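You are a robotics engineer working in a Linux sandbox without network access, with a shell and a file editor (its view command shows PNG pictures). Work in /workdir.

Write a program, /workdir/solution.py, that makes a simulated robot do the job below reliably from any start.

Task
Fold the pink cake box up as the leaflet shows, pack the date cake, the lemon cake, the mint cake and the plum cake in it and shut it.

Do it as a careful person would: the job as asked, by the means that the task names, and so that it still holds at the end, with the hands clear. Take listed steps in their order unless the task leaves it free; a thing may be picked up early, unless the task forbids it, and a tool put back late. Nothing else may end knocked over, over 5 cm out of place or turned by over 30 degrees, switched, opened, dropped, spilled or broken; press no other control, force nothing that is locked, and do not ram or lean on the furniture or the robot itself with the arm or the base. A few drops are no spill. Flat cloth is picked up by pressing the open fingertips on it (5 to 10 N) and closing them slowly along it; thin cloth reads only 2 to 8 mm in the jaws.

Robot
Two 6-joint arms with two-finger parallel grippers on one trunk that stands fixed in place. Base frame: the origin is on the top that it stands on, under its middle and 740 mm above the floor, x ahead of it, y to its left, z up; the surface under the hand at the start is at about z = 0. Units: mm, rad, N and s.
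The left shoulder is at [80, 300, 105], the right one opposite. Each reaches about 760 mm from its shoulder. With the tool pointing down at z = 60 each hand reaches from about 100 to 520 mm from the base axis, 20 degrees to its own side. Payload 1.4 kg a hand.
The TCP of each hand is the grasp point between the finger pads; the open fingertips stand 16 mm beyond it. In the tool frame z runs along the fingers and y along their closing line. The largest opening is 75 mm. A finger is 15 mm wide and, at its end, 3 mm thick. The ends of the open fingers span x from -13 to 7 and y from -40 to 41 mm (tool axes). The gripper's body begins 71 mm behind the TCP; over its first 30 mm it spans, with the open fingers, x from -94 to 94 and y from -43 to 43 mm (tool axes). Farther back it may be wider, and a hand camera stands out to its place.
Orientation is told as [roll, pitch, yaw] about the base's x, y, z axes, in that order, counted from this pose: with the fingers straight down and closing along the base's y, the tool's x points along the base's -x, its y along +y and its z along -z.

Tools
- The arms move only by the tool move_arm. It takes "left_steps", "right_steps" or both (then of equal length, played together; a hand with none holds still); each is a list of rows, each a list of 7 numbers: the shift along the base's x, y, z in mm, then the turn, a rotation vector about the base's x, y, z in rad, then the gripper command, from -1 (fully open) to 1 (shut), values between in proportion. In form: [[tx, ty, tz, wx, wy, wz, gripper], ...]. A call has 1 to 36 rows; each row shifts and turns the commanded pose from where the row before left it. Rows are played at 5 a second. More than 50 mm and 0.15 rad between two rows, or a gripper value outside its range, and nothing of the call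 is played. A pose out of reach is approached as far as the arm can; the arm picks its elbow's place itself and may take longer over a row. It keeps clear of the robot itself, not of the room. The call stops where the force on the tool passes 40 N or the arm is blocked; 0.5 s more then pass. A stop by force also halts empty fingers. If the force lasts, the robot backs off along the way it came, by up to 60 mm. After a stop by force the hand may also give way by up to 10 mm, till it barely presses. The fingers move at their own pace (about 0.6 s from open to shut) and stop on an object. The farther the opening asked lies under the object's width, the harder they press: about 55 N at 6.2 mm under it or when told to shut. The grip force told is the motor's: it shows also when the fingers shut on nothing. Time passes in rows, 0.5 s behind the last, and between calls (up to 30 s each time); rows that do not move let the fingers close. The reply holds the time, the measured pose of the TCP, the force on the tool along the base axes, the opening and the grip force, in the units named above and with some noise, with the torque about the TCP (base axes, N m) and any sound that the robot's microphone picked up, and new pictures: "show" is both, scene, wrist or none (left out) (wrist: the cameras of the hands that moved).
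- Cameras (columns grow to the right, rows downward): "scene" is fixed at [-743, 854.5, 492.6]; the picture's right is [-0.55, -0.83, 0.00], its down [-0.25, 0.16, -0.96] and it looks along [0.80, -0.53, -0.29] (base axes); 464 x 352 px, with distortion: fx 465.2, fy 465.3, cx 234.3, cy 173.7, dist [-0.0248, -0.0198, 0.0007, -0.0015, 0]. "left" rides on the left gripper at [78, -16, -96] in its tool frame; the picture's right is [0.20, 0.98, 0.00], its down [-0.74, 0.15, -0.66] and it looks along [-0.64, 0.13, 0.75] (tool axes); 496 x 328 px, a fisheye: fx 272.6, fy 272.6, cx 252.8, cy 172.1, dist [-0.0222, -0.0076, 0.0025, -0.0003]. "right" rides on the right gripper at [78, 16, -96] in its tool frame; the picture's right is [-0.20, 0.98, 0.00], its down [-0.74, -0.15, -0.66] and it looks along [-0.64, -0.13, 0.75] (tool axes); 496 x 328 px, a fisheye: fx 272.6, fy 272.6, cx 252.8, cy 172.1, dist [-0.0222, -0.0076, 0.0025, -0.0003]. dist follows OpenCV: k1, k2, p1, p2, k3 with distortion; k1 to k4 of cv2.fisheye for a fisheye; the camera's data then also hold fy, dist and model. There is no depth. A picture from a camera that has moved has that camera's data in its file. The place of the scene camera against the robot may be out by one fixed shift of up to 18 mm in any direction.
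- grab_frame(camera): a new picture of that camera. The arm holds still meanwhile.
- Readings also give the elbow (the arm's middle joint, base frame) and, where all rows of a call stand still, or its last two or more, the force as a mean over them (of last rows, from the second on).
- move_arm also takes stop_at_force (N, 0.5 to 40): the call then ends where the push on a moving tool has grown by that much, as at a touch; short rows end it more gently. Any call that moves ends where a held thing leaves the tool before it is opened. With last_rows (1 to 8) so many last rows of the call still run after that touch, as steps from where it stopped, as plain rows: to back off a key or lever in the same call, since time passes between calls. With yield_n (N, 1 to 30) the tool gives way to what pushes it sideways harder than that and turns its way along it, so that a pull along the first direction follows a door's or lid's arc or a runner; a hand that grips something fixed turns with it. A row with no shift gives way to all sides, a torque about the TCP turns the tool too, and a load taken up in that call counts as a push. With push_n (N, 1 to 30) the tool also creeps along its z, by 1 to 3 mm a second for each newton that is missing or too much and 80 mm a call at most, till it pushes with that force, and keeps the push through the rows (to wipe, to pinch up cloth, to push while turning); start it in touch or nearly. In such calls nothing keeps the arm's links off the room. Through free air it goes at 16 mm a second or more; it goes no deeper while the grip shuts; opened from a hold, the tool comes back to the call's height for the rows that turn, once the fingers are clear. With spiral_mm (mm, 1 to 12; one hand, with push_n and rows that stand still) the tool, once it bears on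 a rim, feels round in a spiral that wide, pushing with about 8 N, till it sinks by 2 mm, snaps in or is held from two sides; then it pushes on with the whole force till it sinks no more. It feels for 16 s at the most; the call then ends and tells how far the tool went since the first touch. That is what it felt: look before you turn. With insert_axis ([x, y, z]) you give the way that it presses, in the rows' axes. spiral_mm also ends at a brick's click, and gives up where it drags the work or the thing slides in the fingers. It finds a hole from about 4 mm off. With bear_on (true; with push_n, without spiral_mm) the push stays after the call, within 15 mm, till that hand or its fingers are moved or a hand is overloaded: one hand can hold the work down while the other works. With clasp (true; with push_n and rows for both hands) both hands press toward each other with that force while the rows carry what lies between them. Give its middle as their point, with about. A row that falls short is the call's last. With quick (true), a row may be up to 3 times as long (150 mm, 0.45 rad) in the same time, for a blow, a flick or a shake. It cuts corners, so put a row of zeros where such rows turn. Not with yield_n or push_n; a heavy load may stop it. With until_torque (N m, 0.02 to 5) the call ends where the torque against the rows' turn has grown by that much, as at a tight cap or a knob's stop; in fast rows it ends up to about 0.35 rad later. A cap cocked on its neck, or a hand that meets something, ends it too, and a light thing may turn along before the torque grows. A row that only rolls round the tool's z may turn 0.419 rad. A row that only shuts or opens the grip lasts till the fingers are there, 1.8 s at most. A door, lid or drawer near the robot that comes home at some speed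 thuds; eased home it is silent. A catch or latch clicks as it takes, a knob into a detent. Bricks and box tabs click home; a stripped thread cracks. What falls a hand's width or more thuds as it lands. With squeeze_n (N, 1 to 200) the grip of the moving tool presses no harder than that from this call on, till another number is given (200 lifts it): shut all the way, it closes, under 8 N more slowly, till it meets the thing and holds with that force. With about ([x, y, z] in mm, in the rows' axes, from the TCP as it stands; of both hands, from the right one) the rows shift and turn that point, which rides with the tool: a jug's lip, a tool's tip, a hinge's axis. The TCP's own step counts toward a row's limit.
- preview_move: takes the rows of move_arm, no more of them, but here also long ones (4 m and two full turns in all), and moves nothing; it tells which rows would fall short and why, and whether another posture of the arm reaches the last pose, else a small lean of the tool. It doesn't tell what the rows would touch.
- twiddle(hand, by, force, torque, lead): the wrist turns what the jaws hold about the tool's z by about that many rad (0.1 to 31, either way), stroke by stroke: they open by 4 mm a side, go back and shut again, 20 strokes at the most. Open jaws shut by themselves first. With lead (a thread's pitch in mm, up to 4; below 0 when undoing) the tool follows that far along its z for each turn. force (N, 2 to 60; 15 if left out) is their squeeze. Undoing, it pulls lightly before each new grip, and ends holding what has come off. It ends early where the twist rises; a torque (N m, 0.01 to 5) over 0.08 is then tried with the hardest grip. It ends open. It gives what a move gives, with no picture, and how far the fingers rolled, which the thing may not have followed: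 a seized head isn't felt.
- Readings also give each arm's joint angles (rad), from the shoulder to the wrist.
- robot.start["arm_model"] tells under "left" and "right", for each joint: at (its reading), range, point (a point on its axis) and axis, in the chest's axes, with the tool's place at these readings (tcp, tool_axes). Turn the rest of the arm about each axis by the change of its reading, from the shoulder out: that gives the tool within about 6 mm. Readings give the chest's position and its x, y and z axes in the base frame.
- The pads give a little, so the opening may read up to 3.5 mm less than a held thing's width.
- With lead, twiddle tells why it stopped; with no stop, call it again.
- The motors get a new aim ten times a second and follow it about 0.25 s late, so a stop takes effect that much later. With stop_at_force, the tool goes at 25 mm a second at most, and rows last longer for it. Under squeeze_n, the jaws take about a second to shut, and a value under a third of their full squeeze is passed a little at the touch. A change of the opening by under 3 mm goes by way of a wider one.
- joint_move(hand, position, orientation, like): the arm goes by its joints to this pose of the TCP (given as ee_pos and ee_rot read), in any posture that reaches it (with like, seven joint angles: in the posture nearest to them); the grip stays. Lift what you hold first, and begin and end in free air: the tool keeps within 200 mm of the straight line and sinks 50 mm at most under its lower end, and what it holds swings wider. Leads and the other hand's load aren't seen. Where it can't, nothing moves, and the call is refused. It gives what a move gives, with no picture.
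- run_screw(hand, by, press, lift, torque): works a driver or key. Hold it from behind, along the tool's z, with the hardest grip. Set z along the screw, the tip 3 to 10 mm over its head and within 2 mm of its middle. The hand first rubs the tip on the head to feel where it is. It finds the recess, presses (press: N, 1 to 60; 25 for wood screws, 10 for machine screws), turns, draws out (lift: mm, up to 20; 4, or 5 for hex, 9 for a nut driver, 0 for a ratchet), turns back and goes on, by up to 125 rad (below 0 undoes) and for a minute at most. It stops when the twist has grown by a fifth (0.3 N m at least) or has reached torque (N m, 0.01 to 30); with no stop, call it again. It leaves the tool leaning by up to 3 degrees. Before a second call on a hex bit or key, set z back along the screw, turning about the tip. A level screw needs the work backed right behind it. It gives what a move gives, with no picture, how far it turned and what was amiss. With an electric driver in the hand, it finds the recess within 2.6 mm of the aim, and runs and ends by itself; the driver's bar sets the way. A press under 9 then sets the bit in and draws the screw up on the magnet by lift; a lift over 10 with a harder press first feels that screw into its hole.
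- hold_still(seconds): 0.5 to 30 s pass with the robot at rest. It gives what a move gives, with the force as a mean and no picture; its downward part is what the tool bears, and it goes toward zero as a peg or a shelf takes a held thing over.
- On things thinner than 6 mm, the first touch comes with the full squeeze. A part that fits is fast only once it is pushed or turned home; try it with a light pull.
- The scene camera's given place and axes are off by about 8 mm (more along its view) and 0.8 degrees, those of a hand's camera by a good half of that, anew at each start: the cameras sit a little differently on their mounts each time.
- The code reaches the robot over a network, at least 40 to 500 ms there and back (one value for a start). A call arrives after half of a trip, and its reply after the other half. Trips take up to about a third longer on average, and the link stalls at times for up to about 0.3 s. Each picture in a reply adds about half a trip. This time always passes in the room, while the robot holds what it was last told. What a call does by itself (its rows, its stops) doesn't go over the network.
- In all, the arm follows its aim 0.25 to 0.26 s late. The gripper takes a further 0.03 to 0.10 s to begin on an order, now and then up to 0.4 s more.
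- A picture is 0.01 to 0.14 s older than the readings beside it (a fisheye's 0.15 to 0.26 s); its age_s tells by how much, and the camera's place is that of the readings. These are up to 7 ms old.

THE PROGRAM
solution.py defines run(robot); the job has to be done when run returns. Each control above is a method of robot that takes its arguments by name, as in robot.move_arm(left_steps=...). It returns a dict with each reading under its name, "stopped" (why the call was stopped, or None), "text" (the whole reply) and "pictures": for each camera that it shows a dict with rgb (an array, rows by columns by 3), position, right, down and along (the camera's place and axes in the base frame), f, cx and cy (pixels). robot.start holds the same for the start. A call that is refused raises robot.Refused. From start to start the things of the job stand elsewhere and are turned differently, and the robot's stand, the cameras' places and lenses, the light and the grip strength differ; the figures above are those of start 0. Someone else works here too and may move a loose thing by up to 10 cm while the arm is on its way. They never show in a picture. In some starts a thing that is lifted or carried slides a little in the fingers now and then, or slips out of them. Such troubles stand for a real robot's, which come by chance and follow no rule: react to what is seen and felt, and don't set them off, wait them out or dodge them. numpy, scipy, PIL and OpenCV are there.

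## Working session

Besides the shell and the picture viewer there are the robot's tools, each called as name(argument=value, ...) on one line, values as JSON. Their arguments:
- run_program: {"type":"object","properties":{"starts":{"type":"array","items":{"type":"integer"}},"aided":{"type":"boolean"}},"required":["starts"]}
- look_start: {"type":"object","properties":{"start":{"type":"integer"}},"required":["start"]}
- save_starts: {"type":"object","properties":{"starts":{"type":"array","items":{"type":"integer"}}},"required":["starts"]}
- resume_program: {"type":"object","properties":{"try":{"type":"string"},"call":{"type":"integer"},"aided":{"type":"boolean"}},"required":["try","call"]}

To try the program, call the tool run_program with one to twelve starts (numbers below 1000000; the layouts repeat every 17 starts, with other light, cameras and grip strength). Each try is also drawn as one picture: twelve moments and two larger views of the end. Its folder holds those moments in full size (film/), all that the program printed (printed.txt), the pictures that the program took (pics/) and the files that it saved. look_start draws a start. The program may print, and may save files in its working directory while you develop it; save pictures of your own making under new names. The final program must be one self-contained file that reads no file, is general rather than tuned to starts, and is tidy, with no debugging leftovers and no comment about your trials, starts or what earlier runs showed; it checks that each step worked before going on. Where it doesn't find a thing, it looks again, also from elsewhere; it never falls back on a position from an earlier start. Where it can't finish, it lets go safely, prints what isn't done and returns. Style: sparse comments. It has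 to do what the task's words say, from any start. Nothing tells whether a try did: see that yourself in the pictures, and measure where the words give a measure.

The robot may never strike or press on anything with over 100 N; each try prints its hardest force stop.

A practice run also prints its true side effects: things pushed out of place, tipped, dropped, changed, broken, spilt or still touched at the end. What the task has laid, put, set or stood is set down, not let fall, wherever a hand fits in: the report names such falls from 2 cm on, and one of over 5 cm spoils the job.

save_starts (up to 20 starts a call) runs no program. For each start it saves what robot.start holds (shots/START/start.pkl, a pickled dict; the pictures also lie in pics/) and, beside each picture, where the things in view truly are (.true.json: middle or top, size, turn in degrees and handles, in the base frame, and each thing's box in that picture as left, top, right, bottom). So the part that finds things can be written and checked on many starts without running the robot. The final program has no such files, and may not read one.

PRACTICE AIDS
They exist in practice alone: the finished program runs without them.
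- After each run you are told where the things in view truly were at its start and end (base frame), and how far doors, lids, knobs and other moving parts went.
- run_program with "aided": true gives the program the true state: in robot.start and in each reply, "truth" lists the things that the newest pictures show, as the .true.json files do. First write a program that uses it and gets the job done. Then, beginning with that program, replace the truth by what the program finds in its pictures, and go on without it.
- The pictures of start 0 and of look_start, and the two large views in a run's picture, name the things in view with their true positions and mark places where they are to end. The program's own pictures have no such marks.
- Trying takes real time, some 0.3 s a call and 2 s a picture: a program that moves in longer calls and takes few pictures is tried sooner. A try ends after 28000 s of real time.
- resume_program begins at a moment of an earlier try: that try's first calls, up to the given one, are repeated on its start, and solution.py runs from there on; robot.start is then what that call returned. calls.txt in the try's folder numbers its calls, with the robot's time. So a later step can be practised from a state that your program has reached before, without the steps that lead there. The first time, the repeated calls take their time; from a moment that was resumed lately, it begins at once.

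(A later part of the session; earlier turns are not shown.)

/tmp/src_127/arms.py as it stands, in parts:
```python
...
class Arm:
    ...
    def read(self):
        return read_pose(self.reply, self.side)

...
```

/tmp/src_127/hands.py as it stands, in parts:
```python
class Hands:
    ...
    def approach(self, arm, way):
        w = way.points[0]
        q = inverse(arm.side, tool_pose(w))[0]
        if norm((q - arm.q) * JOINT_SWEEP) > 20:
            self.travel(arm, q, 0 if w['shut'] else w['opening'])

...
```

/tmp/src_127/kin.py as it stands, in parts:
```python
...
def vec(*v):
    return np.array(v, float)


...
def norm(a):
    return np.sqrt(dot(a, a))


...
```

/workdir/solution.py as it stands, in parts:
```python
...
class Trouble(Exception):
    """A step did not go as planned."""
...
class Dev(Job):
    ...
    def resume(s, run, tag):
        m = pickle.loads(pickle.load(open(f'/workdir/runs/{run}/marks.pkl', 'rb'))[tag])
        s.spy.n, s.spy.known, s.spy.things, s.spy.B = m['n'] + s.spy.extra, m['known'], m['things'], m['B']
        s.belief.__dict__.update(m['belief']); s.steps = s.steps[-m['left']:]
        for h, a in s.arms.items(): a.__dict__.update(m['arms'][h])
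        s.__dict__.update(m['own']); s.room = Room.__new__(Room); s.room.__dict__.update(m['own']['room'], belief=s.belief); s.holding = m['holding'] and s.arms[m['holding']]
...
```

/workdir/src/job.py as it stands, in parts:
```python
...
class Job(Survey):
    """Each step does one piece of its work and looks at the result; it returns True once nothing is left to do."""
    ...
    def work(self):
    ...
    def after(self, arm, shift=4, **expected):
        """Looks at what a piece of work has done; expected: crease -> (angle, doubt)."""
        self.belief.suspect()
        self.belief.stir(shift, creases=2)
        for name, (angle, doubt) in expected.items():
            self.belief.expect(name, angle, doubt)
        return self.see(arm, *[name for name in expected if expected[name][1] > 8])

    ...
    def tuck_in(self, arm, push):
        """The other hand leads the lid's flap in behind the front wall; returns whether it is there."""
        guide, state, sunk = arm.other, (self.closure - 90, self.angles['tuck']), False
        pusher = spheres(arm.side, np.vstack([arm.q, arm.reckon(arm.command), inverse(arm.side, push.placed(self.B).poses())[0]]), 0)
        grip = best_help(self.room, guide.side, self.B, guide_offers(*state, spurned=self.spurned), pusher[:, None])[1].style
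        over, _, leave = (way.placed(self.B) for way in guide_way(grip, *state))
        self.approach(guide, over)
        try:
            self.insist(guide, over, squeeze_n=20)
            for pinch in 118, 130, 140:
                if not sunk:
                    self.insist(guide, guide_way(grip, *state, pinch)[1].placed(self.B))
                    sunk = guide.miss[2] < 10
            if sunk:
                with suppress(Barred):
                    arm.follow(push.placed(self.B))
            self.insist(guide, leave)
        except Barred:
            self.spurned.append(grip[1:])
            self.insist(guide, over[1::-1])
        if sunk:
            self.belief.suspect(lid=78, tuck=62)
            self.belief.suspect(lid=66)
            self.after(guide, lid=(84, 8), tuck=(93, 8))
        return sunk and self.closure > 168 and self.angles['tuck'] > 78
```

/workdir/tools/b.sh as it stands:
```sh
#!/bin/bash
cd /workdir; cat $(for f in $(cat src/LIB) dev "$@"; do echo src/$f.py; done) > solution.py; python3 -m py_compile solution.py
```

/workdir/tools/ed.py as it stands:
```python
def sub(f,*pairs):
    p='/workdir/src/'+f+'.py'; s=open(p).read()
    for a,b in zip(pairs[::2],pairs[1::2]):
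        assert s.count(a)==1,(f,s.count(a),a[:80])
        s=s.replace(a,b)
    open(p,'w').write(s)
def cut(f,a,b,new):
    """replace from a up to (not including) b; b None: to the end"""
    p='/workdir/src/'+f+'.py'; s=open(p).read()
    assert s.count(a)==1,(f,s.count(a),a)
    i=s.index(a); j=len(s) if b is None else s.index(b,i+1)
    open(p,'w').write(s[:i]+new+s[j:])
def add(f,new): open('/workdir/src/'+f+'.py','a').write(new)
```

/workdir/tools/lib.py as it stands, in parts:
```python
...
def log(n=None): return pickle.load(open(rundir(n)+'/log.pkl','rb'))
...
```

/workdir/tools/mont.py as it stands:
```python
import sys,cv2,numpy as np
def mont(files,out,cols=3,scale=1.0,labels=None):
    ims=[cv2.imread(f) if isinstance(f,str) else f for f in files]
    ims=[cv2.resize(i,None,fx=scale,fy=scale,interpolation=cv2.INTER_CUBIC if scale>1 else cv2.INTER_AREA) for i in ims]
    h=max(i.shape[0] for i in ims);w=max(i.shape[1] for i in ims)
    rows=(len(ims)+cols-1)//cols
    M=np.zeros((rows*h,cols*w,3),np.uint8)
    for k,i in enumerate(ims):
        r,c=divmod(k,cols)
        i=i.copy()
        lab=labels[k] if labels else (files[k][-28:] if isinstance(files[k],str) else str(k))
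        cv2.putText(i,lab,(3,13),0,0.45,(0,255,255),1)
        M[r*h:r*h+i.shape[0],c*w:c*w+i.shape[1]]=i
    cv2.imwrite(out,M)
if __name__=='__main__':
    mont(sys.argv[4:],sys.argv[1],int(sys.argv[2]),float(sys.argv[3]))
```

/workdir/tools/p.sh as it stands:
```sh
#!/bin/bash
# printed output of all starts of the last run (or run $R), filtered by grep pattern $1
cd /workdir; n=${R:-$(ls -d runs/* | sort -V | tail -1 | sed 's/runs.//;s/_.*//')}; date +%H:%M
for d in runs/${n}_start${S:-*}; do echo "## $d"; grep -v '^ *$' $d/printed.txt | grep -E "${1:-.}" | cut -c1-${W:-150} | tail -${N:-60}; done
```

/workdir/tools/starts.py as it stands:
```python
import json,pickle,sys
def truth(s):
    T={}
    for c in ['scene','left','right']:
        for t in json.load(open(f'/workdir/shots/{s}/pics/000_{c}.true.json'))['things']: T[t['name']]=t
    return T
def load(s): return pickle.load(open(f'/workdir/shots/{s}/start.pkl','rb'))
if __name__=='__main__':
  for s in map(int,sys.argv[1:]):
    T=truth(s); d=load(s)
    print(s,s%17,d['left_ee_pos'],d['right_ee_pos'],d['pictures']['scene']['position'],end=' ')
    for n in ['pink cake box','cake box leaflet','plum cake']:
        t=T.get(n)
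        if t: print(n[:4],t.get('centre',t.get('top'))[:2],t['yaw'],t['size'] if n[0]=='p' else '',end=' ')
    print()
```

```bash
cd /workdir; tools/p.sh; cat /tmp/o1 /tmp/o2
```

```text
14:11
## runs/128_start41
  plan logged 0s (402,36,21) right 0 (40, 38) 90 19 (33, 0, -45)
   #423 see r 0.75 h0.4 (402,39,21) d(3,-3,-0.1) top 75(+15~0) inner 104(-13~0)
   #425 see l 0.62 h2.0 (401,38,21) d(4,-3,-0.1) top 75(+15~0) inner 104(-13~0)
   #427 see l 0.70 h0.3 (401,38,21) d(4,-3,-0.2) top 75(+15~0)
   #430 ins (401,38,21) back 89 lid 69 tuck 85 miss [-1. -2. -2.] F [-2.  1. -2.] o60
   #432 ins (397,37,21) back 89? lid 86 tuck 102 miss [ 7. -0.  2.] F [ 2.  0. -0.] o41
   #435 ins (398,37,21) back 90 lid 89 tuck 91 miss [-2. -3. -0.] F [-5.  2.  0.] o62
   #436 see l 0.63 h0.9 (398,37,21) d(3,-1,0.1) top 75(+15~0) inner 103(-13~0) tuck 90(-19~7)
   #439 see l 0.68 h0.9 (398,37,21) d(3,1,0.2) top 75(+15~0) inner 103(-13~0) tuck 90(-18~4)
   #444 see l 0.81 h0.5 (398,37,21) d(3,1,0.6) top 75(+15~0) lid 90(+3~1)
DONE shut lid #444 t1201 cpu7 {'inner': 103, 'top': 75, 'bear+': 90, 'back': 90, 'bear-': 90, 'wing-': 96, 'lid': 90, 'wing+': 93, 'tuck': 90}
END all done
41 435 old 0.77 {'lid': 18} new 0.70 {}
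41 489 old 0.59 None new 0.74 {}
41 509 old 0.77 {'lid': 42, 'back': 47} new 0.45 None
== 41 60 [11, 9]
== 34 54 [3, 3]
== 36 38 [9, 9]
== 37 45 [0, 0]
== 39 39 [2, 2]
== 42 57 [0, 0]
== 66 78 [11, 11]
== 44 71 [0, 0]
== 45 38 [1, 1]
== 48 36 [0, 0]
== 55 73 [2, 2]
== 84 56 [2, 2]
```

```bash
cd /workdir; cat > src/t3.py <<'E'

def main(d):
    d.resume('127_start41', 419)
    d.steps = d.steps[-1:]
    real, calls = d.tuck_in, []
    def tuck_in(*a):
        calls.append(1)
        if len(calls) == 1: raise Trouble('test')
        return real(*a)
    d.tuck_in = tuck_in
    d.work()
    print('END all done')
E
tools/b.sh t3; sed -n '/    def shut/,$p' src/job.py | head -5; grep -c blush solution.py
```

```text
    def shut(self, name):
        """One hand brings the lid over and keeps it from springing back until it stays shut by itself."""
        plan = self.arrange(shut_task(self.angles))
        arm, style = self.arms[plan.side], plan.way.style
        self.clear_for(arm.side, plan.way.placed(self.B))
2
```

resume_program(try="127_start41", call=419, aided=true)

```text
start 41: the program ran to its end; ended at 1136 s after 0 calls; force stops 0; side effects: none; picture: runs/129_start41/film.png
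truly, at the start (base frame, mm): pink cake box middle [223.0, 171.0, 2.0], turned 86.0 degrees; date cake middle [605.0, 178.0, 20.0], turned -116.0 degrees; pink cake box inside top [222.0, 171.0, 3.0], turned 86.0 degrees; lemon cake middle [560.0, 101.0, 20.0], turned -120.0 degrees; mint cake middle [637.0, 55.0, 20.0], turned -116.0 degrees; plum cake middle [683.0, 133.0, 20.0], turned -128.0 degrees; pink cake box right front ear middle [344.0, 268.0, 2.0], turned to -0.0 degrees (shut 90.0, open 0.0); pink cake box inner wall middle [388.0, 158.0, 2.0], turned to 0.0 degrees (shut 90.0, open 0.0); pink cake box wall top middle [361.0, 160.0, 2.0], turned to -0.0 degrees (shut 90.0, open 0.0); pink cake box front wall middle [334.0, 162.0, 2.0], turned to -0.0 degrees (shut 90.0, open 0.0); pink cake box right side middle [232.0, 276.0, 2.0], turned to 0.0 degrees (shut 90.0, open 0.0); pink cake box left front ear middle [327.0, 57.0, 2.0], turned to -0.0 degrees (shut 90.0, open 0.0); cake box leaflet middle [639.0, -145.0, 133.0], turned -179.0 degrees; pink cake box right back ear middle [122.0, 285.0, 2.0], turned to 0.0 degrees (shut 90.0, open 0.0); cake board middle [621.0, 117.0, 5.0], turned -120.0 degrees; pink cake box left side middle [215.0, 66.0, 2.0], turned to 0.0 degrees (shut 90.0, open 0.0)
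truly, at the end (base frame, mm): pink cake box middle [402.0, 39.0, 2.0], turned 111.0 degrees; date cake middle [441.0, 13.0, 14.0], turned 109.0 degrees; pink cake box inside top [400.0, 38.0, 3.0], turned 111.0 degrees; lemon cake middle [422.0, 81.0, 14.0], turned -160.0 degrees; mint cake middle [359.0, 62.0, 14.0], turned -160.0 degrees; plum cake middle [381.0, 0.0, 14.0], turned -160.0 degrees; pink cake box left back ear middle [345.0, -42.0, 26.0], turned to 94.3 degrees (shut 90.0, open 0.0); pink cake box left side middle [431.0, -38.0, 26.0], turned to 88.9 degrees (shut 90.0, open 0.0); pink cake box left lid wing middle [284.0, -86.0, 115.0], turned to 95.9 degrees (shut 90.0, open 0.0); pink cake box back wall middle [304.0, 2.0, 18.0], turned to 43.8 degrees (shut 90.0, open 0.0); pink cake box right back ear middle [306.0, 61.0, 26.0], turned to 94.0 degrees (shut 90.0, open 0.0); pink cake box wall top middle [480.0, 68.0, 50.0], turned to 75.0 degrees (shut 90.0, open 0.0); pink cake box right side middle [373.0, 115.0, 26.0], turned to 88.9 degrees (shut 90.0, open 0.0); pink cake box inner wall middle [476.0, 67.0, 28.0], turned to 103.8 degrees (shut 90.0, open 0.0); pink cake box lid middle [245.0, -21.0, 102.0], turned to 11.3 degrees (shut 90.0, open 0.0); pink cake box front wall middle [483.0, 69.0, 26.0], turned to 89.6 degrees (shut 90.0, open 0.0)
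truly, parts that move: pink cake box right front ear turns from 90 (shut) to 0 (open) degrees: -0 at the start, -0 to -0 on the way, -0 at the end; pink cake box inner wall turns from 90 (shut) to 0 (open) degrees: 0 at the start, 0 to 103.8 on the way, 103.8 at the end; pink cake box wall top turns from 90 (shut) to 0 (open) degrees: -0 at the start, -0 to 75 on the way, 75 at the end; pink cake box front wall turns from 90 (shut) to 0 (open) degrees: -0 at the start, -0 to 89.6 on the way, 89.6 at the end; pink cake box right side turns from 90 (shut) to 0 (open) degrees: 0 at the start, 0 to 88.9 on the way, 88.9 at the end; pink cake box left front ear turns from 90 (shut) to 0 (open) degrees: -0 at the start, -0 to -0 on the way, -0 at the end; pink cake box right back ear turns from 90 (shut) to 0 (open) degrees: 0 at the start, 0 to 94 on the way, 94 at the end; pink cake box left side turns from 90 (shut) to 0 (open) degrees: 0 at the start, 0 to 88.9 on the way, 88.9 at the end
```

```bash
cd /workdir; tools/p.sh | sed 's/ top 7.([^)]*)//;s/ inner 10.([^)]*)//'
```

```text
14:20
## runs/129_start41
END f k != 'belief'}), left=len(s.steps),
                       ~~~~~~~~~~~~^^^^^^^^^^^^^^^^^^^^^^^^^^^^^^^^^^^^^^^^^^^^^^^^^^^^^^^^^^^^^^^^^^^^^^^^^^^^^^^^^^^^^^^^^^^^^^^^^^^^^^^^^^^^^^^^^^^
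                            arms={h: {k: v for k, v in a.__dict__.items() if k not in ('robot', 'other', 'belief', 'view', 'rest')} for h, a in s.arms
                            ^^^^^^^^^^^^^^^^^^^^^^^^^^^^^^^^^^^^^^^^^^^^^^^^^^^^^^^^^^^^^^^^^^^^^^^^^^^^^^^^^^^^^^^^^^^^^^^^^^^^^^^^^^^^^^^^^^^^^^^^^^
AttributeError: Can't get local object 'main.<locals>.tuck_in'
```

```bash
cd /workdir; cat > src/t3.py <<'E'

def main(d):
    d.resume('127_start41', 419)
    d.steps = d.steps[-1:]
    real, calls = Job.tuck_in, []
    def tuck_in(*a):
        calls.append(1)
        if len(calls) == 1: raise Trouble('test')
        if len(calls) == 2: return True
        return real(*a)
    Job.tuck_in = tuck_in
    d.limit = 1450
    d.work()
    print('END all done')
E
tools/b.sh t3
```

```text
(no output)
```

resume_program(try="127_start41", call=419, aided=true)

```text
start 41: the program ran to its end; ended at 1274 s after 56 calls; force stops 0; side effects: none; picture: runs/130_start41/film.png
truly, at the start (base frame, mm): pink cake box middle [223.0, 171.0, 2.0], turned 86.0 degrees; date cake middle [605.0, 178.0, 20.0], turned -116.0 degrees; pink cake box inside top [222.0, 171.0, 3.0], turned 86.0 degrees; lemon cake middle [560.0, 101.0, 20.0], turned -120.0 degrees; mint cake middle [637.0, 55.0, 20.0], turned -116.0 degrees; plum cake middle [683.0, 133.0, 20.0], turned -128.0 degrees; pink cake box right front ear middle [344.0, 268.0, 2.0], turned to -0.0 degrees (shut 90.0, open 0.0); pink cake box inner wall middle [388.0, 158.0, 2.0], turned to 0.0 degrees (shut 90.0, open 0.0); pink cake box wall top middle [361.0, 160.0, 2.0], turned to -0.0 degrees (shut 90.0, open 0.0); pink cake box front wall middle [334.0, 162.0, 2.0], turned to -0.0 degrees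 (shut 90.0, open 0.0); pink cake box right side middle [232.0, 276.0, 2.0], turned to 0.0 degrees (shut 90.0, open 0.0); pink cake box left front ear middle [327.0, 57.0, 2.0], turned to -0.0 degrees (shut 90.0, open 0.0); cake box leaflet middle [639.0, -145.0, 133.0], turned -179.0 degrees; pink cake box right back ear middle [122.0, 285.0, 2.0], turned to 0.0 degrees (shut 90.0, open 0.0); cake board middle [621.0, 117.0, 5.0], turned -120.0 degrees; pink cake box left side middle [215.0, 66.0, 2.0], turned to 0.0 degrees (shut 90.0, open 0.0)
truly, at the end (base frame, mm): pink cake box middle [403.0, 39.0, 2.0], turned 112.0 degrees; pink cake box back wall middle [322.0, 5.0, 26.0], turned to 87.3 degrees (shut 90.0, open 0.0); pink cake box right side middle [372.0, 114.0, 26.0], turned to 89.4 degrees (shut 90.0, open 0.0); pink cake box right lid wing middle [371.0, 108.0, 32.0], turned to 93.2 degrees (shut 90.0, open 0.0); pink cake box lid middle [396.0, 36.0, 51.0], turned to 91.7 degrees (shut 90.0, open 0.0); pink cake box wall top middle [480.0, 70.0, 50.0], turned to 76.8 degrees (shut 90.0, open 0.0); pink cake box left side middle [434.0, -37.0, 26.0], turned to 89.4 degrees (shut 90.0, open 0.0); pink cake box lid flap middle [473.0, 67.0, 33.0], turned to 87.8 degrees (shut 90.0, open 0.0); pink cake box inner wall middle [477.0, 69.0, 27.0], turned to 102.1 degrees (shut 90.0, open 0.0); pink cake box front wall middle [483.0, 71.0, 26.0], turned to 89.6 degrees (shut 90.0, open 0.0); cake board middle [621.0, 117.0, 5.0], turned -120.0 degrees; cake box leaflet middle [639.0, -145.0, 133.0], turned -179.0 degrees
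truly, parts that move: pink cake box right front ear turns from 90 (shut) to 0 (open) degrees: -0 at the start, -0 to 89.6 on the way, 89.6 at the end; pink cake box inner wall turns from 90 (shut) to 0 (open) degrees: 0 at the start, 0 to 103.8 on the way, 102.1 at the end; pink cake box wall top turns from 90 (shut) to 0 (open) degrees: -0 at the start, -0 to 76.8 on the way, 76.8 at the end; pink cake box front wall turns from 90 (shut) to 0 (open) degrees: -0 at the start, -0 to 89.6 on the way, 89.6 at the end; pink cake box right side turns from 90 (shut) to 0 (open) degrees: 0 at the start, 0 to 89.4 on the way, 89.4 at the end; pink cake box left front ear turns from 90 (shut) to 0 (open) degrees: -0 at the start, -0 to -0 on the way, -0 at the end; pink cake box right back ear turns from 90 (shut) to 0 (open) degrees: 0 at the start, 0 to 94 on the way, 89.7 at the end; pink cake box left side turns from 90 (shut) to 0 (open) degrees: 0 at the start, 0 to 89.4 on the way, 89.4 at the end
```

```bash
cd /workdir; W=200 tools/p.sh | sed 's/ top 7.([^)]*)//;s/ inner 10.([^)]*)//'
```

```text
14:25
## runs/130_start41
  plan logged 0s (402,36,21) right 0 (40, 38) 90 19 (33, 0, -45)
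   #423 see r 0.74 h0.4 (402,39,21) d(3,-3,-0.1)
   #425 see l 0.64 h0.3 (401,38,21) d(4,2,-0.1)
  TROUBLE #425 test ['shut', 'tuck_in']
   #430 see l 0.65 h4.6 (401,38,21) d(3,-2,0.7) back 51(+8~15) lid 36(+1~18) tuck 76(-1~12)
   #432 see l 0.66 h0.4 (401,38,21) d(2,-1,0.5) back 51(-0~1) lid 36(+1~1) tuck 76(-0~2)
  plan logged 0s (403,37,22) right 0 (65, 20) 90 25 (44, 0, -45)
   #436 see r 0.57 h1.5 (401,38,21) d(2,-1,0.5)
   #438 see r 0.64 h0.3 (401,38,21) d(-0,-4,1.3)
   #441 see l 0.54 h1.9 (401,39,21) d(-0,-4,1.3)
   #443 see l 0.66 h0.8 (401,39,21) d(6,-2,0.1)
   #444 right hand out of reach, approached as far as the arm can: row 2 (row 2: the arm would meet the other arm; short by 4.0 mm and 0.017 rad)
  TROUBLE #444 on the right, the arm would meet the other arm ['shut', 'follow', 'play']
   #449 see l 0.68 h6.3 (411,43,21) d(2,-1,0.4) back 51(-5~15) lid 43(-8~25) tuck 69(+6~12)
   #451 see l 0.68 h0.6 (411,43,21) d(1,-1,0.5) back 51(+0~1) lid 43(+0~1) tuck 69(+0~2)
  plan logged 0s (413,42,21) right 0 (40, 38) 50 19 (44, 0, -45)
   #455 see r 0.81 h0.3 (411,43,21) d(-0,-4,-0.9)
   #457 see l 0.68 h0.3 (411,43,21) d(1,1,-0.5)
   #459 ins (411,43,21) back 86 lid 74 tuck 82 miss [-2.  5. -6.] F [-2.  0. -1.] o64
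   #461 ins (397,37,22) back 87 lid 85 tuck 98 miss [-3.  5.  3.] F [ 1. -0. -3.] o40
   #464 ins (402,38,22) back 90 lid 92 tuck 89 miss [-6.  4. -8.] F [-3.  2. -0.] o62
   #465 see l 0.78 h0.9 (402,38,22) d(5,2,-0.6)
   #470 see l 0.70 h0.9 (403,39,22) d(4,2,-0.1)
   #475 see l 0.84 h0.6 (403,39,22) d(3,1,0.6) lid 92(+3~2)
DONE shut lid #475 t1273 cpu19 {'inner': 102, 'top': 77, 'bear+': 90, 'back': 87, 'bear-': 90, 'wing-': 96, 'lid': 92, 'wing+': 93, 'tuck': 88}
END all done
```

```bash
cd /workdir; python3 - <<'E'
exec(open('/workdir/tools/ed.py').read())
sub('job','''            self.after(guide, lid=(84, 8), tuck=(93, 8))
''','''            if self.after(guide, lid=(84, 8), tuck=(93, 8)):
                self.approach(guide, over)
''')
E
cat > /tmp/e8.py <<'E'
exec(open('/workdir/tools/lib.py').read())
import re
for d in sorted(glob.glob('runs/%s_start*'%sys.argv[1])):
    run,st=map(int,re.findall(r'\d+',d)); txt=open(d+'/printed.txt').read()
    if not os.path.exists(d+'/log.pkl'): continue
    done=[(int(n),a[5:]+b) for a,b,n in re.findall(r'DONE (\w+) (\S+) #(\d+)',txt)]
    f=[n for n,a in done if a=='frontfront']; last=None; o=[]; lf=None; lo=[]
    for r in log((run,st)):
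        T={t['name']:t for t in r.get('truth',[])} if r.get('pictures') else {}
        step=next((a for n,a in done if n>=r['n']),'?')
        t=T.get('pink cake box wall top')
        if t and f and r['n']>=f[0]-1 and (last is None or abs(t['now']-last)>1.5): last=t['now']; o.append('%d:%s %.0f'%(r['n'],step[:5],last))
        t=T.get('cake box leaflet')
        if t:
            p=vec(*t['centre'][:2])
            if lf is not None and norm(p-lf)>2: lo.append('%d:%s %.0f'%(r['n'],step,norm(p-lf)))
            if lf is None or norm(p-lf)>2: lf=p
    print(st,*o,'| leaf',*lo)
E
python3 /tmp/e8.py 127; python3 /tmp/e8.py 124
```

```text
34 358:front 83 551:backb 81 | leaf 318:frontfront 22
36 252:front 89 | leaf 326:flapwing- 3
37 272:front 89 | leaf
39 205:front 90 | leaf
41 222:front 83 349:backb 75 460:? 77 | leaf
42 223:front 90 | leaf
44 | leaf
45 242:front 90 | leaf 440:3 5
48 180:front 90 | leaf
55 386:front 91 570:backb 90 | leaf
66 284:front 81 | leaf 742:? 5
84 252:front 85 | leaf
18 199:front 82 | leaf
23 304:front 90 | leaf
25 245:front 90 | leaf
26 251:front 80 | leaf
28 180:front 89 | leaf
29 218:front 85 | leaf
30 238:front 91 | leaf
49 204:front 80 | leaf
50 251:front 87 | leaf
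```

```bash
cd /workdir; for s in 41 66 39; do grep -v '^ *$' runs/127_start$s/printed.txt | sed -n '/DONE fold_ear bear-/,/DONE fold_front/p' | grep -E "ins|plan|click" | tail -9 | cut -c1-190; echo; done; grep -v '^ *$' runs/127_start41/printed.txt | sed -n '/DONE fold_flap tuck/,/DONE fold_back/p' | cut -c1-170; grep -v '^ *$' runs/127_start34/printed.txt | awk '/#29[0-9]|#30[0-9]|#31[0-9]/{p=1} /#322/{p=0} p' | cut -c1-170
```

```text
  plan roll_front 3s (237,108,12) left 0 -30 11 hold [-28. -26.]
   #207 ins (237,109,12) front 34 top 37 inner 2 fear+ 73 fear- 72 miss [ 1.  2. -2.] F [0. 1. 1.] o40
   #211 ins (237,109,12) front 80 top 93 inner 12 fear+ 89 fear- 90 miss [-4. -2.  0.] F [ 3.  1. -8.] o37
   #214 ins (238,109,12) front 90 top 98 inner 42 fear+ 90 fear- 91 miss [ -5.   4. -10.] F [-1.  2. -3.] o34
   #216 ins (238,109,12) front 90 top 98 inner 56 fear+ 90 fear- 90 miss [-6.  7.  1.] F [  1.  -3. -14.] o30
   #218 ins (238,110,12) front 90 top 73 inner 107 fear+ 90 fear- 90 miss [ -0.  10. -11.] F [ 2. -2. -1.] o8
   #219 heard: click, click
   #220 ins (238,110,12) front 90 top 81 inner 99 fear+ 90 fear- 90 miss [11.  9.  0.] F [ -2.  -5. -11.] o30
   #222 ins (238,110,12) front 89 top 83 inner 96 fear+ 90 fear- 90 miss [-0. -4. -0.] F [ 1. -1.  2.] o6

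   #267 ins (222,54,-28) front 80 top 93 inner 13 fear+ 89 fear- 93 miss [-4. -2.  2.] F [ 3.  1. -9.] o38
   #270 ins (222,54,-28) front 90 top 98 inner 52 fear+ 90 fear- 91 miss [ -5. -12. -21.] F [-0. -4. -3.] o34
   #274 ins (222,54,-28) front 88 top 91 inner 63 fear+ 90 fear- 90 miss [ -7. -13.   3.] F [ -1.   4. -10.] o30
   #276 ins (222,54,-28) front 90 top 71 inner 110 fear+ 90 fear- 90 miss [  0. -14.  -4.] F [1. 5. 2.] o8
   #278 ins (222,54,-28) front 90 top 76 inner 105 fear+ 90 fear- 90 miss [  9. -13.   3.] F [ -2.   1. -12.] o30
   #280 ins (222,54,-28) front 90 top 76 inner 104 fear+ 90 fear- 90 miss [ 1. -5. -3.] F [1. 3. 0.] o8
   #281 heard: click, click
   #282 ins (222,54,-28) front 90 top 81 inner 99 fear+ 90 fear- 90 miss [ 8. -4.  3.] F [-1.  2. -9.] o29
   #284 ins (222,54,-28) front 90 top 81 inner 98 fear+ 90 fear- 90 miss [ 0.  0. -5.] F [-1. -0.  0.] o6

  plan pry 0s (231,119,34) left z[ 0.  0. -1.] x[-1.  0.  0.] 10 19 hold [-19.  -0.]
  plan roll_front 0s (233,121,34) left 0 -15 24 hold [-165.  -16.]
   #194 ins (232,125,32) front 90 top 72 inner 12 fear+ 115 fear- 114 miss [-11.   3.   7.] F [  4.  -0. -10.] o37
   #197 ins (232,125,32) front 90 top 98 inner 41 fear+ 91 fear- 90 miss [ -4.   7. -12.] F [-0.  2. -4.] o34
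   #199 ins (232,125,32) front 90 top 98 inner 56 fear+ 90 fear- 90 miss [-4.  8. -0.] F [ -0.   0. -10.] o30
   #201 ins (232,125,32) front 90 top 75 inner 105 fear+ 90 fear- 90 miss [ 2.  9. -2.] F [ 2. -3.  1.] o9
   #202 heard: click, click
   #203 ins (233,125,32) front 90 top 80 inner 100 fear+ 90 fear- 90 miss [11.  7.  1.] F [-2. -3. -6.] o30
   #205 ins (233,125,32) front 89 top 90 inner 89 fear+ 90 fear- 90 miss [-1. -2. -2.] F [ 0. -0.  2.] o5

DONE fold_flap tuck #340 t908 cpu118 {'inner': 96, 'top': 83, 'bear+': 95, 'bear-': 95, 'wing-': 96, 'wing+': 93, 'tuck': 76}
  plan fold_back 0s (404,39,24) left z[ 0.  -0.3 -0.9] x[ 0.   0.9 -0.3] 87 17 
   #344 see l 0.72 h0.4 (401,39,23) d(6,-0,-0.1) top 83(+7~0)
   #349 see l 0.76 h0.4 (402,39,21) d(6,0,-0.2) top 75(+15~0) inner 104(-14~0) back -0(+36~2)?
 again fold_back back #349 t944 cpu120 
  plan fold_back 14s (408,41,21) right 0 (40, 38) 50 6 hold [30. 25.]
   #353 see r 0.73 h0.4 (402,39,21) d(3,-1,0.5) top 75(+15~0) inner 104(-14~0)
   #357 see r 0.76 h0.4 (402,39,21) d(-0,-3,-0.1) top 75(+15~0) inner 104(-14~0) back -0(+49~1)?
 again fold_back back #357 t991 cpu138 
DONE fold_back back #357 t991 cpu138 {'inner': 104, 'top': 75, 'bear+': 94, 'bear-': 94, 'wing-': 96, 'lid': 11, 'wing+': 93, 'tuck': 76}
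   #292 left hand out of reach, approached as far as the arm can: row 12 (row 12: the arm would meet the robot's body; short by 4.0 mm and 0.017 rad)
   #294 see r 0.77 h0.4 (215,105,-44) d(-1,-2,-0.5)
   #296 ins (215,105,-44) front 28 top 44 inner 2 fear+ 72 fear- 73 miss [ 2. -1.  1.] F [-0.  4.  2.] o40
   #297 see r 0.71 h0.6 (215,105,-44) d(-2,2,-0.4) front 28(-5~2) top 44(+4~2) side+ 73(+7~2) side- 73(+7~2)
   #300 ins (215,105,-44) front 79 top 84 inner 8 fear+ 102 fear- 104 miss [-1. -1.  7.] F [  1.  -0. -11.] o37
   #303 ins (215,104,-43) front 91 top 78 inner 12 fear+ 102 fear- 110 miss [-3. -1. 22.] F [ -3.   3. -19.] o34
   #305 ins (215,104,-43) front 89 top 82 inner 8 fear+ 98 fear- 107 miss [-1. -1.  1.] F [-1.  2. -4.] o52
   #307 ins (215,105,-43) front 91 top 76 inner 20 fear+ 95 fear- 105 miss [-2. -0. 19.] F [ -1.   3. -17.] o39
   #309 ins (215,104,-43) front 85 top 84 inner 16 fear+ 89 fear- 97 miss [-3. -0. -1.] F [-0. -1. -4.] o53
   #311 ins (215,104,-43) front 91 top 78 inner 27 fear+ 95 fear- 102 miss [-4.  0. 15.] F [ -1.   3. -15.] o36
   #313 ins (215,104,-43) front 86 top 82 inner 26 fear+ 89 fear- 89 miss [-5.  0. -6.] F [ 1. -2. -2.] o52
  TROUBLE #313 the jaws sit on the front wall ['fold_front', 'roll_front', 'lock_front']
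   #318 see l 0.87 h0.8 (215,104,-43) d(-2,-2,-0.1) front 51(-4~3) fear- 79(-10~2)
   #321 see l 0.72 h0.3 (215,104,-43) d(-5,-1,-0.5) top 54(-8~12) inner 15(+9~12) fear+ 80(-10~2) fear- 79(-9~1)
  slide (211,107,-43) -> (210,96,-45)
   #323 see l 0.49 h3.4 (212,96,-45) d(-1,-1,0.0) top 54(-7~12) inner 15(+9~12) fear+ 80(-10~3) fear- 79(-8~2)
   #325 see l 0.57 h4.2 (212,96,-45) d(-1,-1,0.0) top 54(-7~12) inner 15(+9~12) fear+ 80(-10~3) fear- 79(-8~2)
   #327 see l 0.85 h0.2 (212,96,-45) d(-0,-3,-1.1) top 54(-10~11) inner 15(+14~11) fear- 79(-8~3)
  plan roll_front 11s (210,94,-46) right 1 -15 7 hold [  0. -51.]
   #332 see r 0.72 h0.5 (212,96,-45) d(-1,-2,-1.1) fear- 79(-7~3)
   #334 ins (212,95,-45) front 80 top 72 inner 29 fear+ 88 fear- 94 miss [-5.  2.  5.] F [  2.   1. -10.] o38
   #337 ins (213,95,-45) front 91 top 65 inner 35 fear+ 96 fear- 103 miss [-3.  1. 19.] F [ -3.   3. -17.] o34
   #339 ins (213,95,-45) front 86 top 74 inner 27 fear+ 91 fear- 96 miss [-2.  2. -2.] F [ 1. -1. -4.] o53
   #341 ins (213,95,-45) front 88 top 72 inner 77 fear+ 89 fear- 89 miss [  1.  -5. -19.] F [ 1. -0. -3.] o39
   #343 ins (213,94,-45) front 88 top 72 inner 79 fear+ 90 fear- 90 miss [ -8. -10.  -1.] F [ -0.  -1. -10.] o31
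   #345 ins (213,95,-45) front 90 top 70 inner 110 fear+ 90 fear- 90 miss [  2. -10. -12.] F [ 0. -0.  3.] o8
   #347 ins (213,95,-44) front 90 top 72 inner 109 fear+ 90 fear- 90 miss [ 10. -10.  -0.] F [ -2.   2. -10.] o30
   #349 ins (213,95,-44) front 90 top 71 inner 109 fear+ 90 fear- 90 miss [ 1.  0. -2.] F [-1. -2. -0.] o8
   #351 ins (213,94,-44) front 90 top 76 inner 105 fear+ 90 fear- 90 miss [10. -1. -0.] F [-2. -2. -8.] o30
   #352 heard: click, click
   #353 ins (213,94,-44) front 89 top 83 inner 96 fear+ 90 fear- 90 miss [-3. -1. -4.] F [-1.  1.  1.] o6
   #354 see r 0.85 h1.2 (213,94,-44) d(0,-7,-0.8) front 89(+3~3) side- 89(-8~2)
   #356 see r 0.60 h1.4 (213,94,-44) d(0,-7,-0.8) front 89(+3~3) side- 89(-8~2)
   #358 see r 0.80 h0.4 (213,94,-44) d(2,4,-0.6) front 89(+2~2) side- 89(-8~4)
 again fold_front front #358 t1107 cpu127 
DONE fold_front front #358 t1107 cpu127 {'inner': 96, 'top': 83, 'bear+': 87, 'bear-': 87}
   #362 see l 0.87 h0.2 (213,94,-44) d(-1,3,-0.4)
  slide (214,97,-44) -> (381,23,-20)
   #365 see l 0.87 h0.2 (379,25,-20) d(-1,2,0.1)
  plan pry 9s (379,27,-20) left z[-0.2  0.1 -1. ] x[-1.  -0.   0.2] 14 13 hold [-230.  -28.]
   #369 see l 0.79 h0.2 (379,26,-20) d(-3,-0,-0.3)
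   #373 see l 0.85 h1.1 (379,26,-20) d(-3,1,-0.1) wing+ 4(-3~4)
   #375 see l 0.83 h0.3 (379,26,-20) d(-3,1,-0.2) wing+ 4(-1~1)
   #380 see l 0.86 h0.9 (379,26,-20) d(-4,2,-0.0) wing+ 13(-4~4)
   #384 see l 0.86 h0.5 (379,26,-20) d(-4,1,-0.0) wing+ 25(-2~2)
 again fold_flap wing+ #384 t1191 cpu137 
  plan pry 0s (375,28,-20) left z[-0.2  0.1 -1. ] x[-1.  -0.   0.2] 14 15 hold [-230.  -27.]
   #387 see l 0.86 h0.2 (380,28,-20) d(-5,-0,-0.2)
   #391 see l 0.86 h0.3 (380,28,-20) d(-5,0,-0.2) wing+ 42(+0~1)
  plan sweep 0s (376,30,-20) left z[ 0.  -0.5 -0.9] x[-0.  -0.9  0.5] 15 hold [-180.  -27.]
   #397 see l 0.87 h0.2 (380,28,-20) d(-5,0,-0.5)
   #406 see l 0.79 h0.2 (380,28,-20) d(-5,-1,-0.2) wing+ 90(+1~0)
 again fold_flap wing+ #406 t1248 cpu138 
DONE fold_flap wing+ #406 t1248 cpu138 {'inner': 96, 'top': 83, 'bear+': 87, 'bear-': 87, 'wing+': 90}
  plan pry 11s (375,29,-20) right z[ 0.2  0.2 -1. ] x[ 1.  -0.   0.2] 12 -4 hold [-230.   28.]
   #412 see r 0.77 h0.3 (386,49,-22) d(-3,-7,-0.5) wing+ 152(-61~0)
  plan pry 11s (380,44,-22) right z[ 0.2  0.1 -1. ] x[ 1.  -0.   0.2] 12 -2 hold [-230.   28.]
   #417 see r 0.73 h0.3 (384,57,-27) d(-2,-5,0.3) wing+ 142(-51~0)
  TROUBLE #418 no place was found where both hands reach the box ['fold_flap', 'pry', 'begin', 'arrange', 'arrange']
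   #423 see l 0.55 h7.0 (384,57,-27) d(-2,-5,0.3)
   #425 see l 0.90 h0.2 (384,57,-27) d(-2,-2,-0.5)
  TROUBLE #425 no place was found where both hands reach the box ['fold_flap', 'pry', 'begin', 'arrange', 'arrange']
   #430 see l 0.38 h7.0 (384,57,-27) d(-2,-2,-0.5)
   #432 see l 0.69 h0.2 (384,57,-27) d(-2,-0,-0.5)
   #435 see l 0.86 h0.2 (384,57,-27) d(-3,-2,-0.3)
  slide (381,57,-27) -> (392,46,-51)
   #437 see l 0.85 h0.2 (396,48,-50) d(-1,-2,-0.0)
  plan pry 25s (394,48,-50) right z[ 0.3  0.1 -1. ] x[-1.   0.  -0.3] 12 -3 hold [-230.   27.]
   #441 see r 0.88 h0.4 (400,57,-54) d(-1,-6,-0.0) wing+ 152(-59~2)
   #446 see r 0.87 h0.7 (400,57,-54) d(-2,-7,0.0) wing+ 152(-60~3) wing- 0(+2~3)
   #450 see r 0.90 h0.6 (400,57,-54) d(-2,-7,-0.0) wing+ 152(-60~3) wing- 4(+2~2)
   #455 see r 0.86 h0.6 (400,57,-54) d(-3,-8,-0.1) wing+ 152(-60~4) wing- 9(+1~2)
 again fold_flap wing- #455 t1474 cpu286 
  plan pry 6s (392,55,-54) right z[ 0.3  0.  -1. ] x[-1.   0.  -0.3] 12 -7 hold [-230.   28.]
   #461 see r 0.88 h0.4 (403,57,-54) d(-2,-8,-1.1)
   #465 see r 0.85 h0.4 (403,57,-54) d(-4,-8,-0.9) wing- 20(+2~2)
   #469 see r 0.84 h0.5 (403,57,-54) d(-4,-5,-0.5) wing- 52(+2~1)
   #473 see l 0.84 h0.2 (403,57,-54) d(-1,-3,-0.6)
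  slide (400,56,-55) -> (390,56,-48)
   #475 see l 0.83 h0.2 (401,54,-48) d(-1,-2,-0.4)
   #476 see l 0.83 h0.2 (401,54,-48) d(-1,-2,-0.4)
  slide (399,54,-48) -> (391,52,-47)
   #478 see l 0.83 h0.2 (397,54,-47) d(-2,-4,-0.4)
  plan sweep 5s (393,53,-47) right z[ 0.3 -0.5 -0.8] x[-0.9 -0.2 -0.3] 15 hold [-230.  -13.]
   #482 see r 0.80 h0.5 (397,54,-47) d(-3,-4,-0.6)
   #497 see r 0.85 h0.3 (397,54,-47) d(-3,-3,-0.5) wing- 94(+3~1)
 again fold_flap wing- #497 t1590 cpu299 
DONE fold_flap wing- #497 t1590 cpu299 {'inner': 96, 'top': 83, 'bear+': 87, 'bear-': 87, 'wing-': 94, 'wing+': 91}
   #501 see l 0.72 h0.2 (397,54,-47) d(-1,-3,-0.3)
  slide (394,53,-47) -> (411,14,-24)
   #503 see l 0.73 h0.2 (415,14,-23) d(-2,-1,-0.5)
  plan pry 10s (413,14,-24) left z[ 0.2  0.1 -1. ] x[ 1.  -0.   0.2] 14 3 hold [-212.   -0.]
   #508 see l 0.75 h0.2 (415,14,-23) d(-5,-2,-0.2)
   #512 see l 0.82 h0.5 (415,14,-23) d(-7,-1,-0.3) tuck 22(+4~2)
   #516 see l 0.74 h0.2 (415,14,-23) d(-2,0,-0.5)
  slide (413,15,-23) -> (422,8,-16)
   #518 see l 0.71 h0.2 (429,7,-15) d(-2,-3,-0.9)
  plan sweep 3s (426,5,-16) right z[ 0.  -0.3 -1. ] x[-0.  -1.   0.3] 15 hold [-212.   25.]
   #522 see r 0.86 h0.2 (429,7,-15) d(-5,-3,-0.7)
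   #537 see r 0.90 h0.2 (429,7,-15) d(-4,-3,-0.7) tuck 74(+2~1)
 again fold_flap tuck #537 t1709 cpu314 
DONE fold_flap tuck #537 t1709 cpu314 {'inner': 96, 'top': 83, 'bear+': 87, 'bear-': 87, 'wing-': 94, 'wing+': 91, 'tuck': 74}
   #541 see l 0.74 h0.2 (429,7,-15) d(-2,-0,-0.7)
  slide (427,7,-16) -> (402,6,-16)
   #543 see l 0.75 h0.2 (409,8,-15) d(-2,-2,-0.8)
  plan fold_back 2s (406,6,-16) left z[-0.  -0.6 -0.8] x[-0.  -0.8  0.6] 87 8 
   #546 see l 0.73 h0.2 (409,8,-15) d(1,-1,-1.0)
   #551 see l 0.68 h0.5 (405,5,-14) d(3,-1,-1.4) top 81(+9~0) inner 98(-8~0) back -0(+35~2)?
 again fold_back back #551 t1764 cpu317 
   #553 see l 0.71 h0.4 (405,5,-14) d(-1,-2,-1.0) top 81(+9~0) inner 98(-8~0)
  slide (404,4,-15) -> (437,5,-4)
   #555 see l 0.75 h0.4 (433,3,-4) d(-5,5,-0.6) top 81(+9~0) inner 98(-8~0)
  plan fold_back 21s (428,8,-5) right 20 (40, 38) 50 3 hold [30. 25.]
   #559 see r 0.69 h0.6 (433,3,-4) d(-2,3,-0.1) top 81(+9~0) inner 98(-8~0)
   #563 see r 0.76 h0.5 (433,3,-4) d(-5,2,0.1) top 81(+9~0) inner 98(-8~0) back 35(+13~2)?
 again fold_back back #563 t1830 cpu340 
DONE fold_back back #563 t1830 cpu340 {'inner': 98, 'top': 81, 'bear+': 88, 'back': 35, 'bear-': 87, 'wing-': 93, 'lid': 10, 'wing+': 91, 'tuck': 74}
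   #566 see l 0.80 h0.9 (433,3,-4) d(-6,1,-0.7) top 81(+9~0) inner 98(-8~0)
   #566 cake lemon (457,207,38) z16  true [455. 206.   9.] -139.0 
   #566 cake mint (513,138,42) z10  true [514. 138.   9.] -135.0 
   #566 cake plum (582,197,32) z10  true [582. 197.   9.] -147.0 
   #568 see l 0.73 h0.3 (433,3,-4) d(-3,1,-0.7) top 81(+9~0) inner 98(-8~0)
  slide (430,4,-5) -> (411,1,-10)
   #570 see l 0.73 h0.4 (419,0,-11) d(-3,-1,-0.1) top 81(+9~0) inner 98(-8~0)
   #571 see l 0.72 h0.3 (419,0,-11) d(-3,-1,-0.2) top 81(+9~0) inner 98(-8~0)
  slide (416,0,-11) -> (356,20,-10)
   #573 see l 0.72 h0.3 (361,21,-10) d(-4,-0,-0.7) top 80(+9~0) inner 98(-8~0)
  plan logged 2s (357,22,-11) left 12 24 
  carry lemon left (-35,32,-0) tilt 0
   #576 see l 0.00 h1.3 (363,20,-10) d(-6,1,-0.7) top 80(+9~0) inner 98(-8~0)
   #576 cake date (523,264,43) z7  true [524. 265.   9.] -135.0 
   #576 cake lemon (453,206,38) z10  true [455. 206.   9.] -139.0 
   #576 cake mint (513,138,42) z4  true [514. 138.   9.] -135.0 
   #580 see l 0.87 h0.1 (363,20,-10) d(-4,-1,-0.3) top 80(+9~0) inner 98(-8~0)
   #582 cake lemon (330,58,-10) z3 in(-35,32,0) true [328.  56.  65.] 81.0 1
   #584 see l 0.89 h0.2 (363,20,-10) d(-3,0,-0.2) top 80(+9~0) inner 98(-8~0)
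   #584 cake lemon (330,61,-8) z12 in(-37,35,2) true [333.  61.   3.] 83.0 
 again pack 1 #584 t1897 cpu345 
DONE pack 1 #584 t1897 cpu345 {'inner': 98, 'top': 80, 'bear+': 88, 'back': 43, 'bear-': 87, 'wing-': 93, 'lid': 10, 'wing+': 88, 'tuck': 74}
  carry date left (-35,-32,-0) tilt 12
   #586 see l 0.73 h0.7 (363,20,-10) d(-2,1,-0.0) top 80(+9~0)
   #586 cake date (522,264,43) z12  true [524. 265.   9.] -135.0 
   #586 cake mint (514,132,45) z5  true [514. 138.   9.] -135.0 
   #586 cake plum (584,192,32) z6  true [582. 197.   9.] -147.0 
   #590 see l 0.75 h0.2 (363,20,-10) d(-4,-0,-0.4) top 80(+9~0) inner 98(-8~0)
   #592 cake date (319,-5,-10) z3 in(-35,-32,-0) true [318.  -7.  65.] 170.0 
   #594 see l 0.88 h0.2 (363,20,-10) d(-4,-1,-0.2) top 80(+9~0) inner 98(-8~0)
   #594 cake date (321,-0,-11) z2 in(-34,-26,-1) true [325.   1.   3.] 170.0 
 again pack 2 #594 t1923 cpu346 
DONE pack 2 #594 t1923 cpu346 {'inner': 98, 'top': 80, 'bear+': 88, 'back': 43, 'bear-': 87, 'wing-': 93, 'lid': 10, 'wing+': 88, 'tuck': 74}
  carry mint left (29,32,0) tilt 22
   #596 see l 0.73 h0.4 (363,20,-10) d(-3,-1,0.1) top 80(+9~0) inner 98(-8~0)
   #596 cake mint (513,134,44) z5  true [514. 138.   9.] -135.0 
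   #596 cake plum (583,194,32) z6  true [582. 197.   9.] -147.0 
   #600 see l 0.75 h0.3 (363,20,-10) d(-3,-1,-0.2) top 80(+9~0) inner 98(-8~0)
   #602 cake mint (394,46,-10) z3 in(29,32,-0) true [391.  44.  68.] -100.0 1
   #604 see l 0.85 h0.2 (363,20,-10) d(-3,0,-0.2) top 80(+9~0) inner 98(-8~0)
   #604 cake lemon (332,62,-7) z10 in(-36,36,3) true [333.  61.   3.] 83.0 
   #604 cake mint (392,52,-10) z4 in(25,36,1) true [394.  52.   3.] -100.0 
 again pack 3 #604 t1950 cpu348 
DONE pack 3 #604 t1950 cpu348 {'inner': 98, 'top': 80, 'bear+': 88, 'back': 43, 'bear-': 87, 'wing-': 93, 'lid': 10, 'wing+': 88, 'tuck': 74}
  carry plum left (29,-32,-0) tilt 30
   #606 see l 0.00 h1.4 (363,20,-10) d(-3,0,-0.2) top 80(+9~0)
   #606 cake plum (582,195,31) z7  true [582. 197.   9.] -147.0 
   #610 see l 0.67 h0.3 (363,20,-10) d(-2,-0,0.3) top 80(+9~0) inner 98(-8~0)
   #612 cake plum (384,-16,-10) z3 in(29,-32,0) true [381. -15.  72.] 172.0 1
   #614 see r 0.74 h0.3 (363,20,-10) d(-1,1,0.2) top 80(+9~0) inner 98(-8~0)
   #614 cake date (330,3,-10) z-2 in(-33,-25,-0) true [325.   1.   3.] 170.0 
   #614 cake lemon (335,62,-7) z2 in(-35,36,3) true [333.  61.   3.] 83.0 
   #614 cake plum (397,-14,-8) z2 in(38,-30,2) true [396. -15.   3.] 172.0 
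 again pack 4 #614 t1978 cpu350 
DONE pack 4 #614 t1978 cpu350 {'inner': 98, 'top': 80, 'bear+': 88, 'back': 43, 'bear-': 87, 'wing-': 93, 'lid': 10, 'wing+': 88, 'tuck': 74}
DONE restore board #614 t1978 cpu350 {'inner': 98, 'top': 80, 'bear+': 88, 'back': 43, 'bear-': 87, 'wing-': 93, 'lid': 10, 'wing+': 88, 'tuck': 74}
   #617 see l 0.91 h0.3 (363,20,-10) d(-3,3,-0.0) top 80(+9~0) inner 98(-8~0)
  slide (360,23,-10) -> (355,36,3)
   #619 see l 0.74 h0.3 (357,41,4) d(-5,4,-1.0) top 80(+9~0) inner 98(-8~0)
   #620 see l 0.73 h0.3 (357,41,4) d(-5,5,-1.1) top 80(+9~0) inner 98(-8~0)
  slide (352,45,3) -> (354,39,6)
   #622 see l 0.66 h0.3 (359,43,6) d(-6,4,-1.1) top 80(+9~0) inner 98(-8~0)
  plan logged 14s (353,47,5) right 20 (40, 38) 50 8 (44, 0, -45)
   #626 see r 0.70 h0.5 (359,43,6) d(-2,4,0.3) top 80(+9~0) inner 98(-8~0)
   #628 see l 0.66 h0.3 (358,43,6) d(-3,-0,-0.8) top 80(+9~0) inner 98(-8~0) wing+ 88(+7~1)
   #630 ins (356,43,6) back 87 lid 85 tuck 92 miss [6. 6. 3.] F [ 3.  0. -1.] o44
   #633 ins (356,43,6) back 88 lid 92 tuck 88 miss [-1.  5. -1.] F [-4.  1. -1.] o61
   #634 see l 0.85 h0.8 (356,43,6) d(-3,0,0.0) top 81(+9~0) inner 98(-8~0)
   #639 see l 0.68 h0.9 (356,43,6) d(-2,0,-0.0) top 81(+9~0) inner 98(-8~0)
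DONE shut lid #643 t2098 cpu368 {'inner': 98, 'top': 81, 'bear+': 88, 'back': 87, 'bear-': 89, 'wing-': 93, 'lid': 93, 'wing+': 88, 'tuck': 86}
END all done
```

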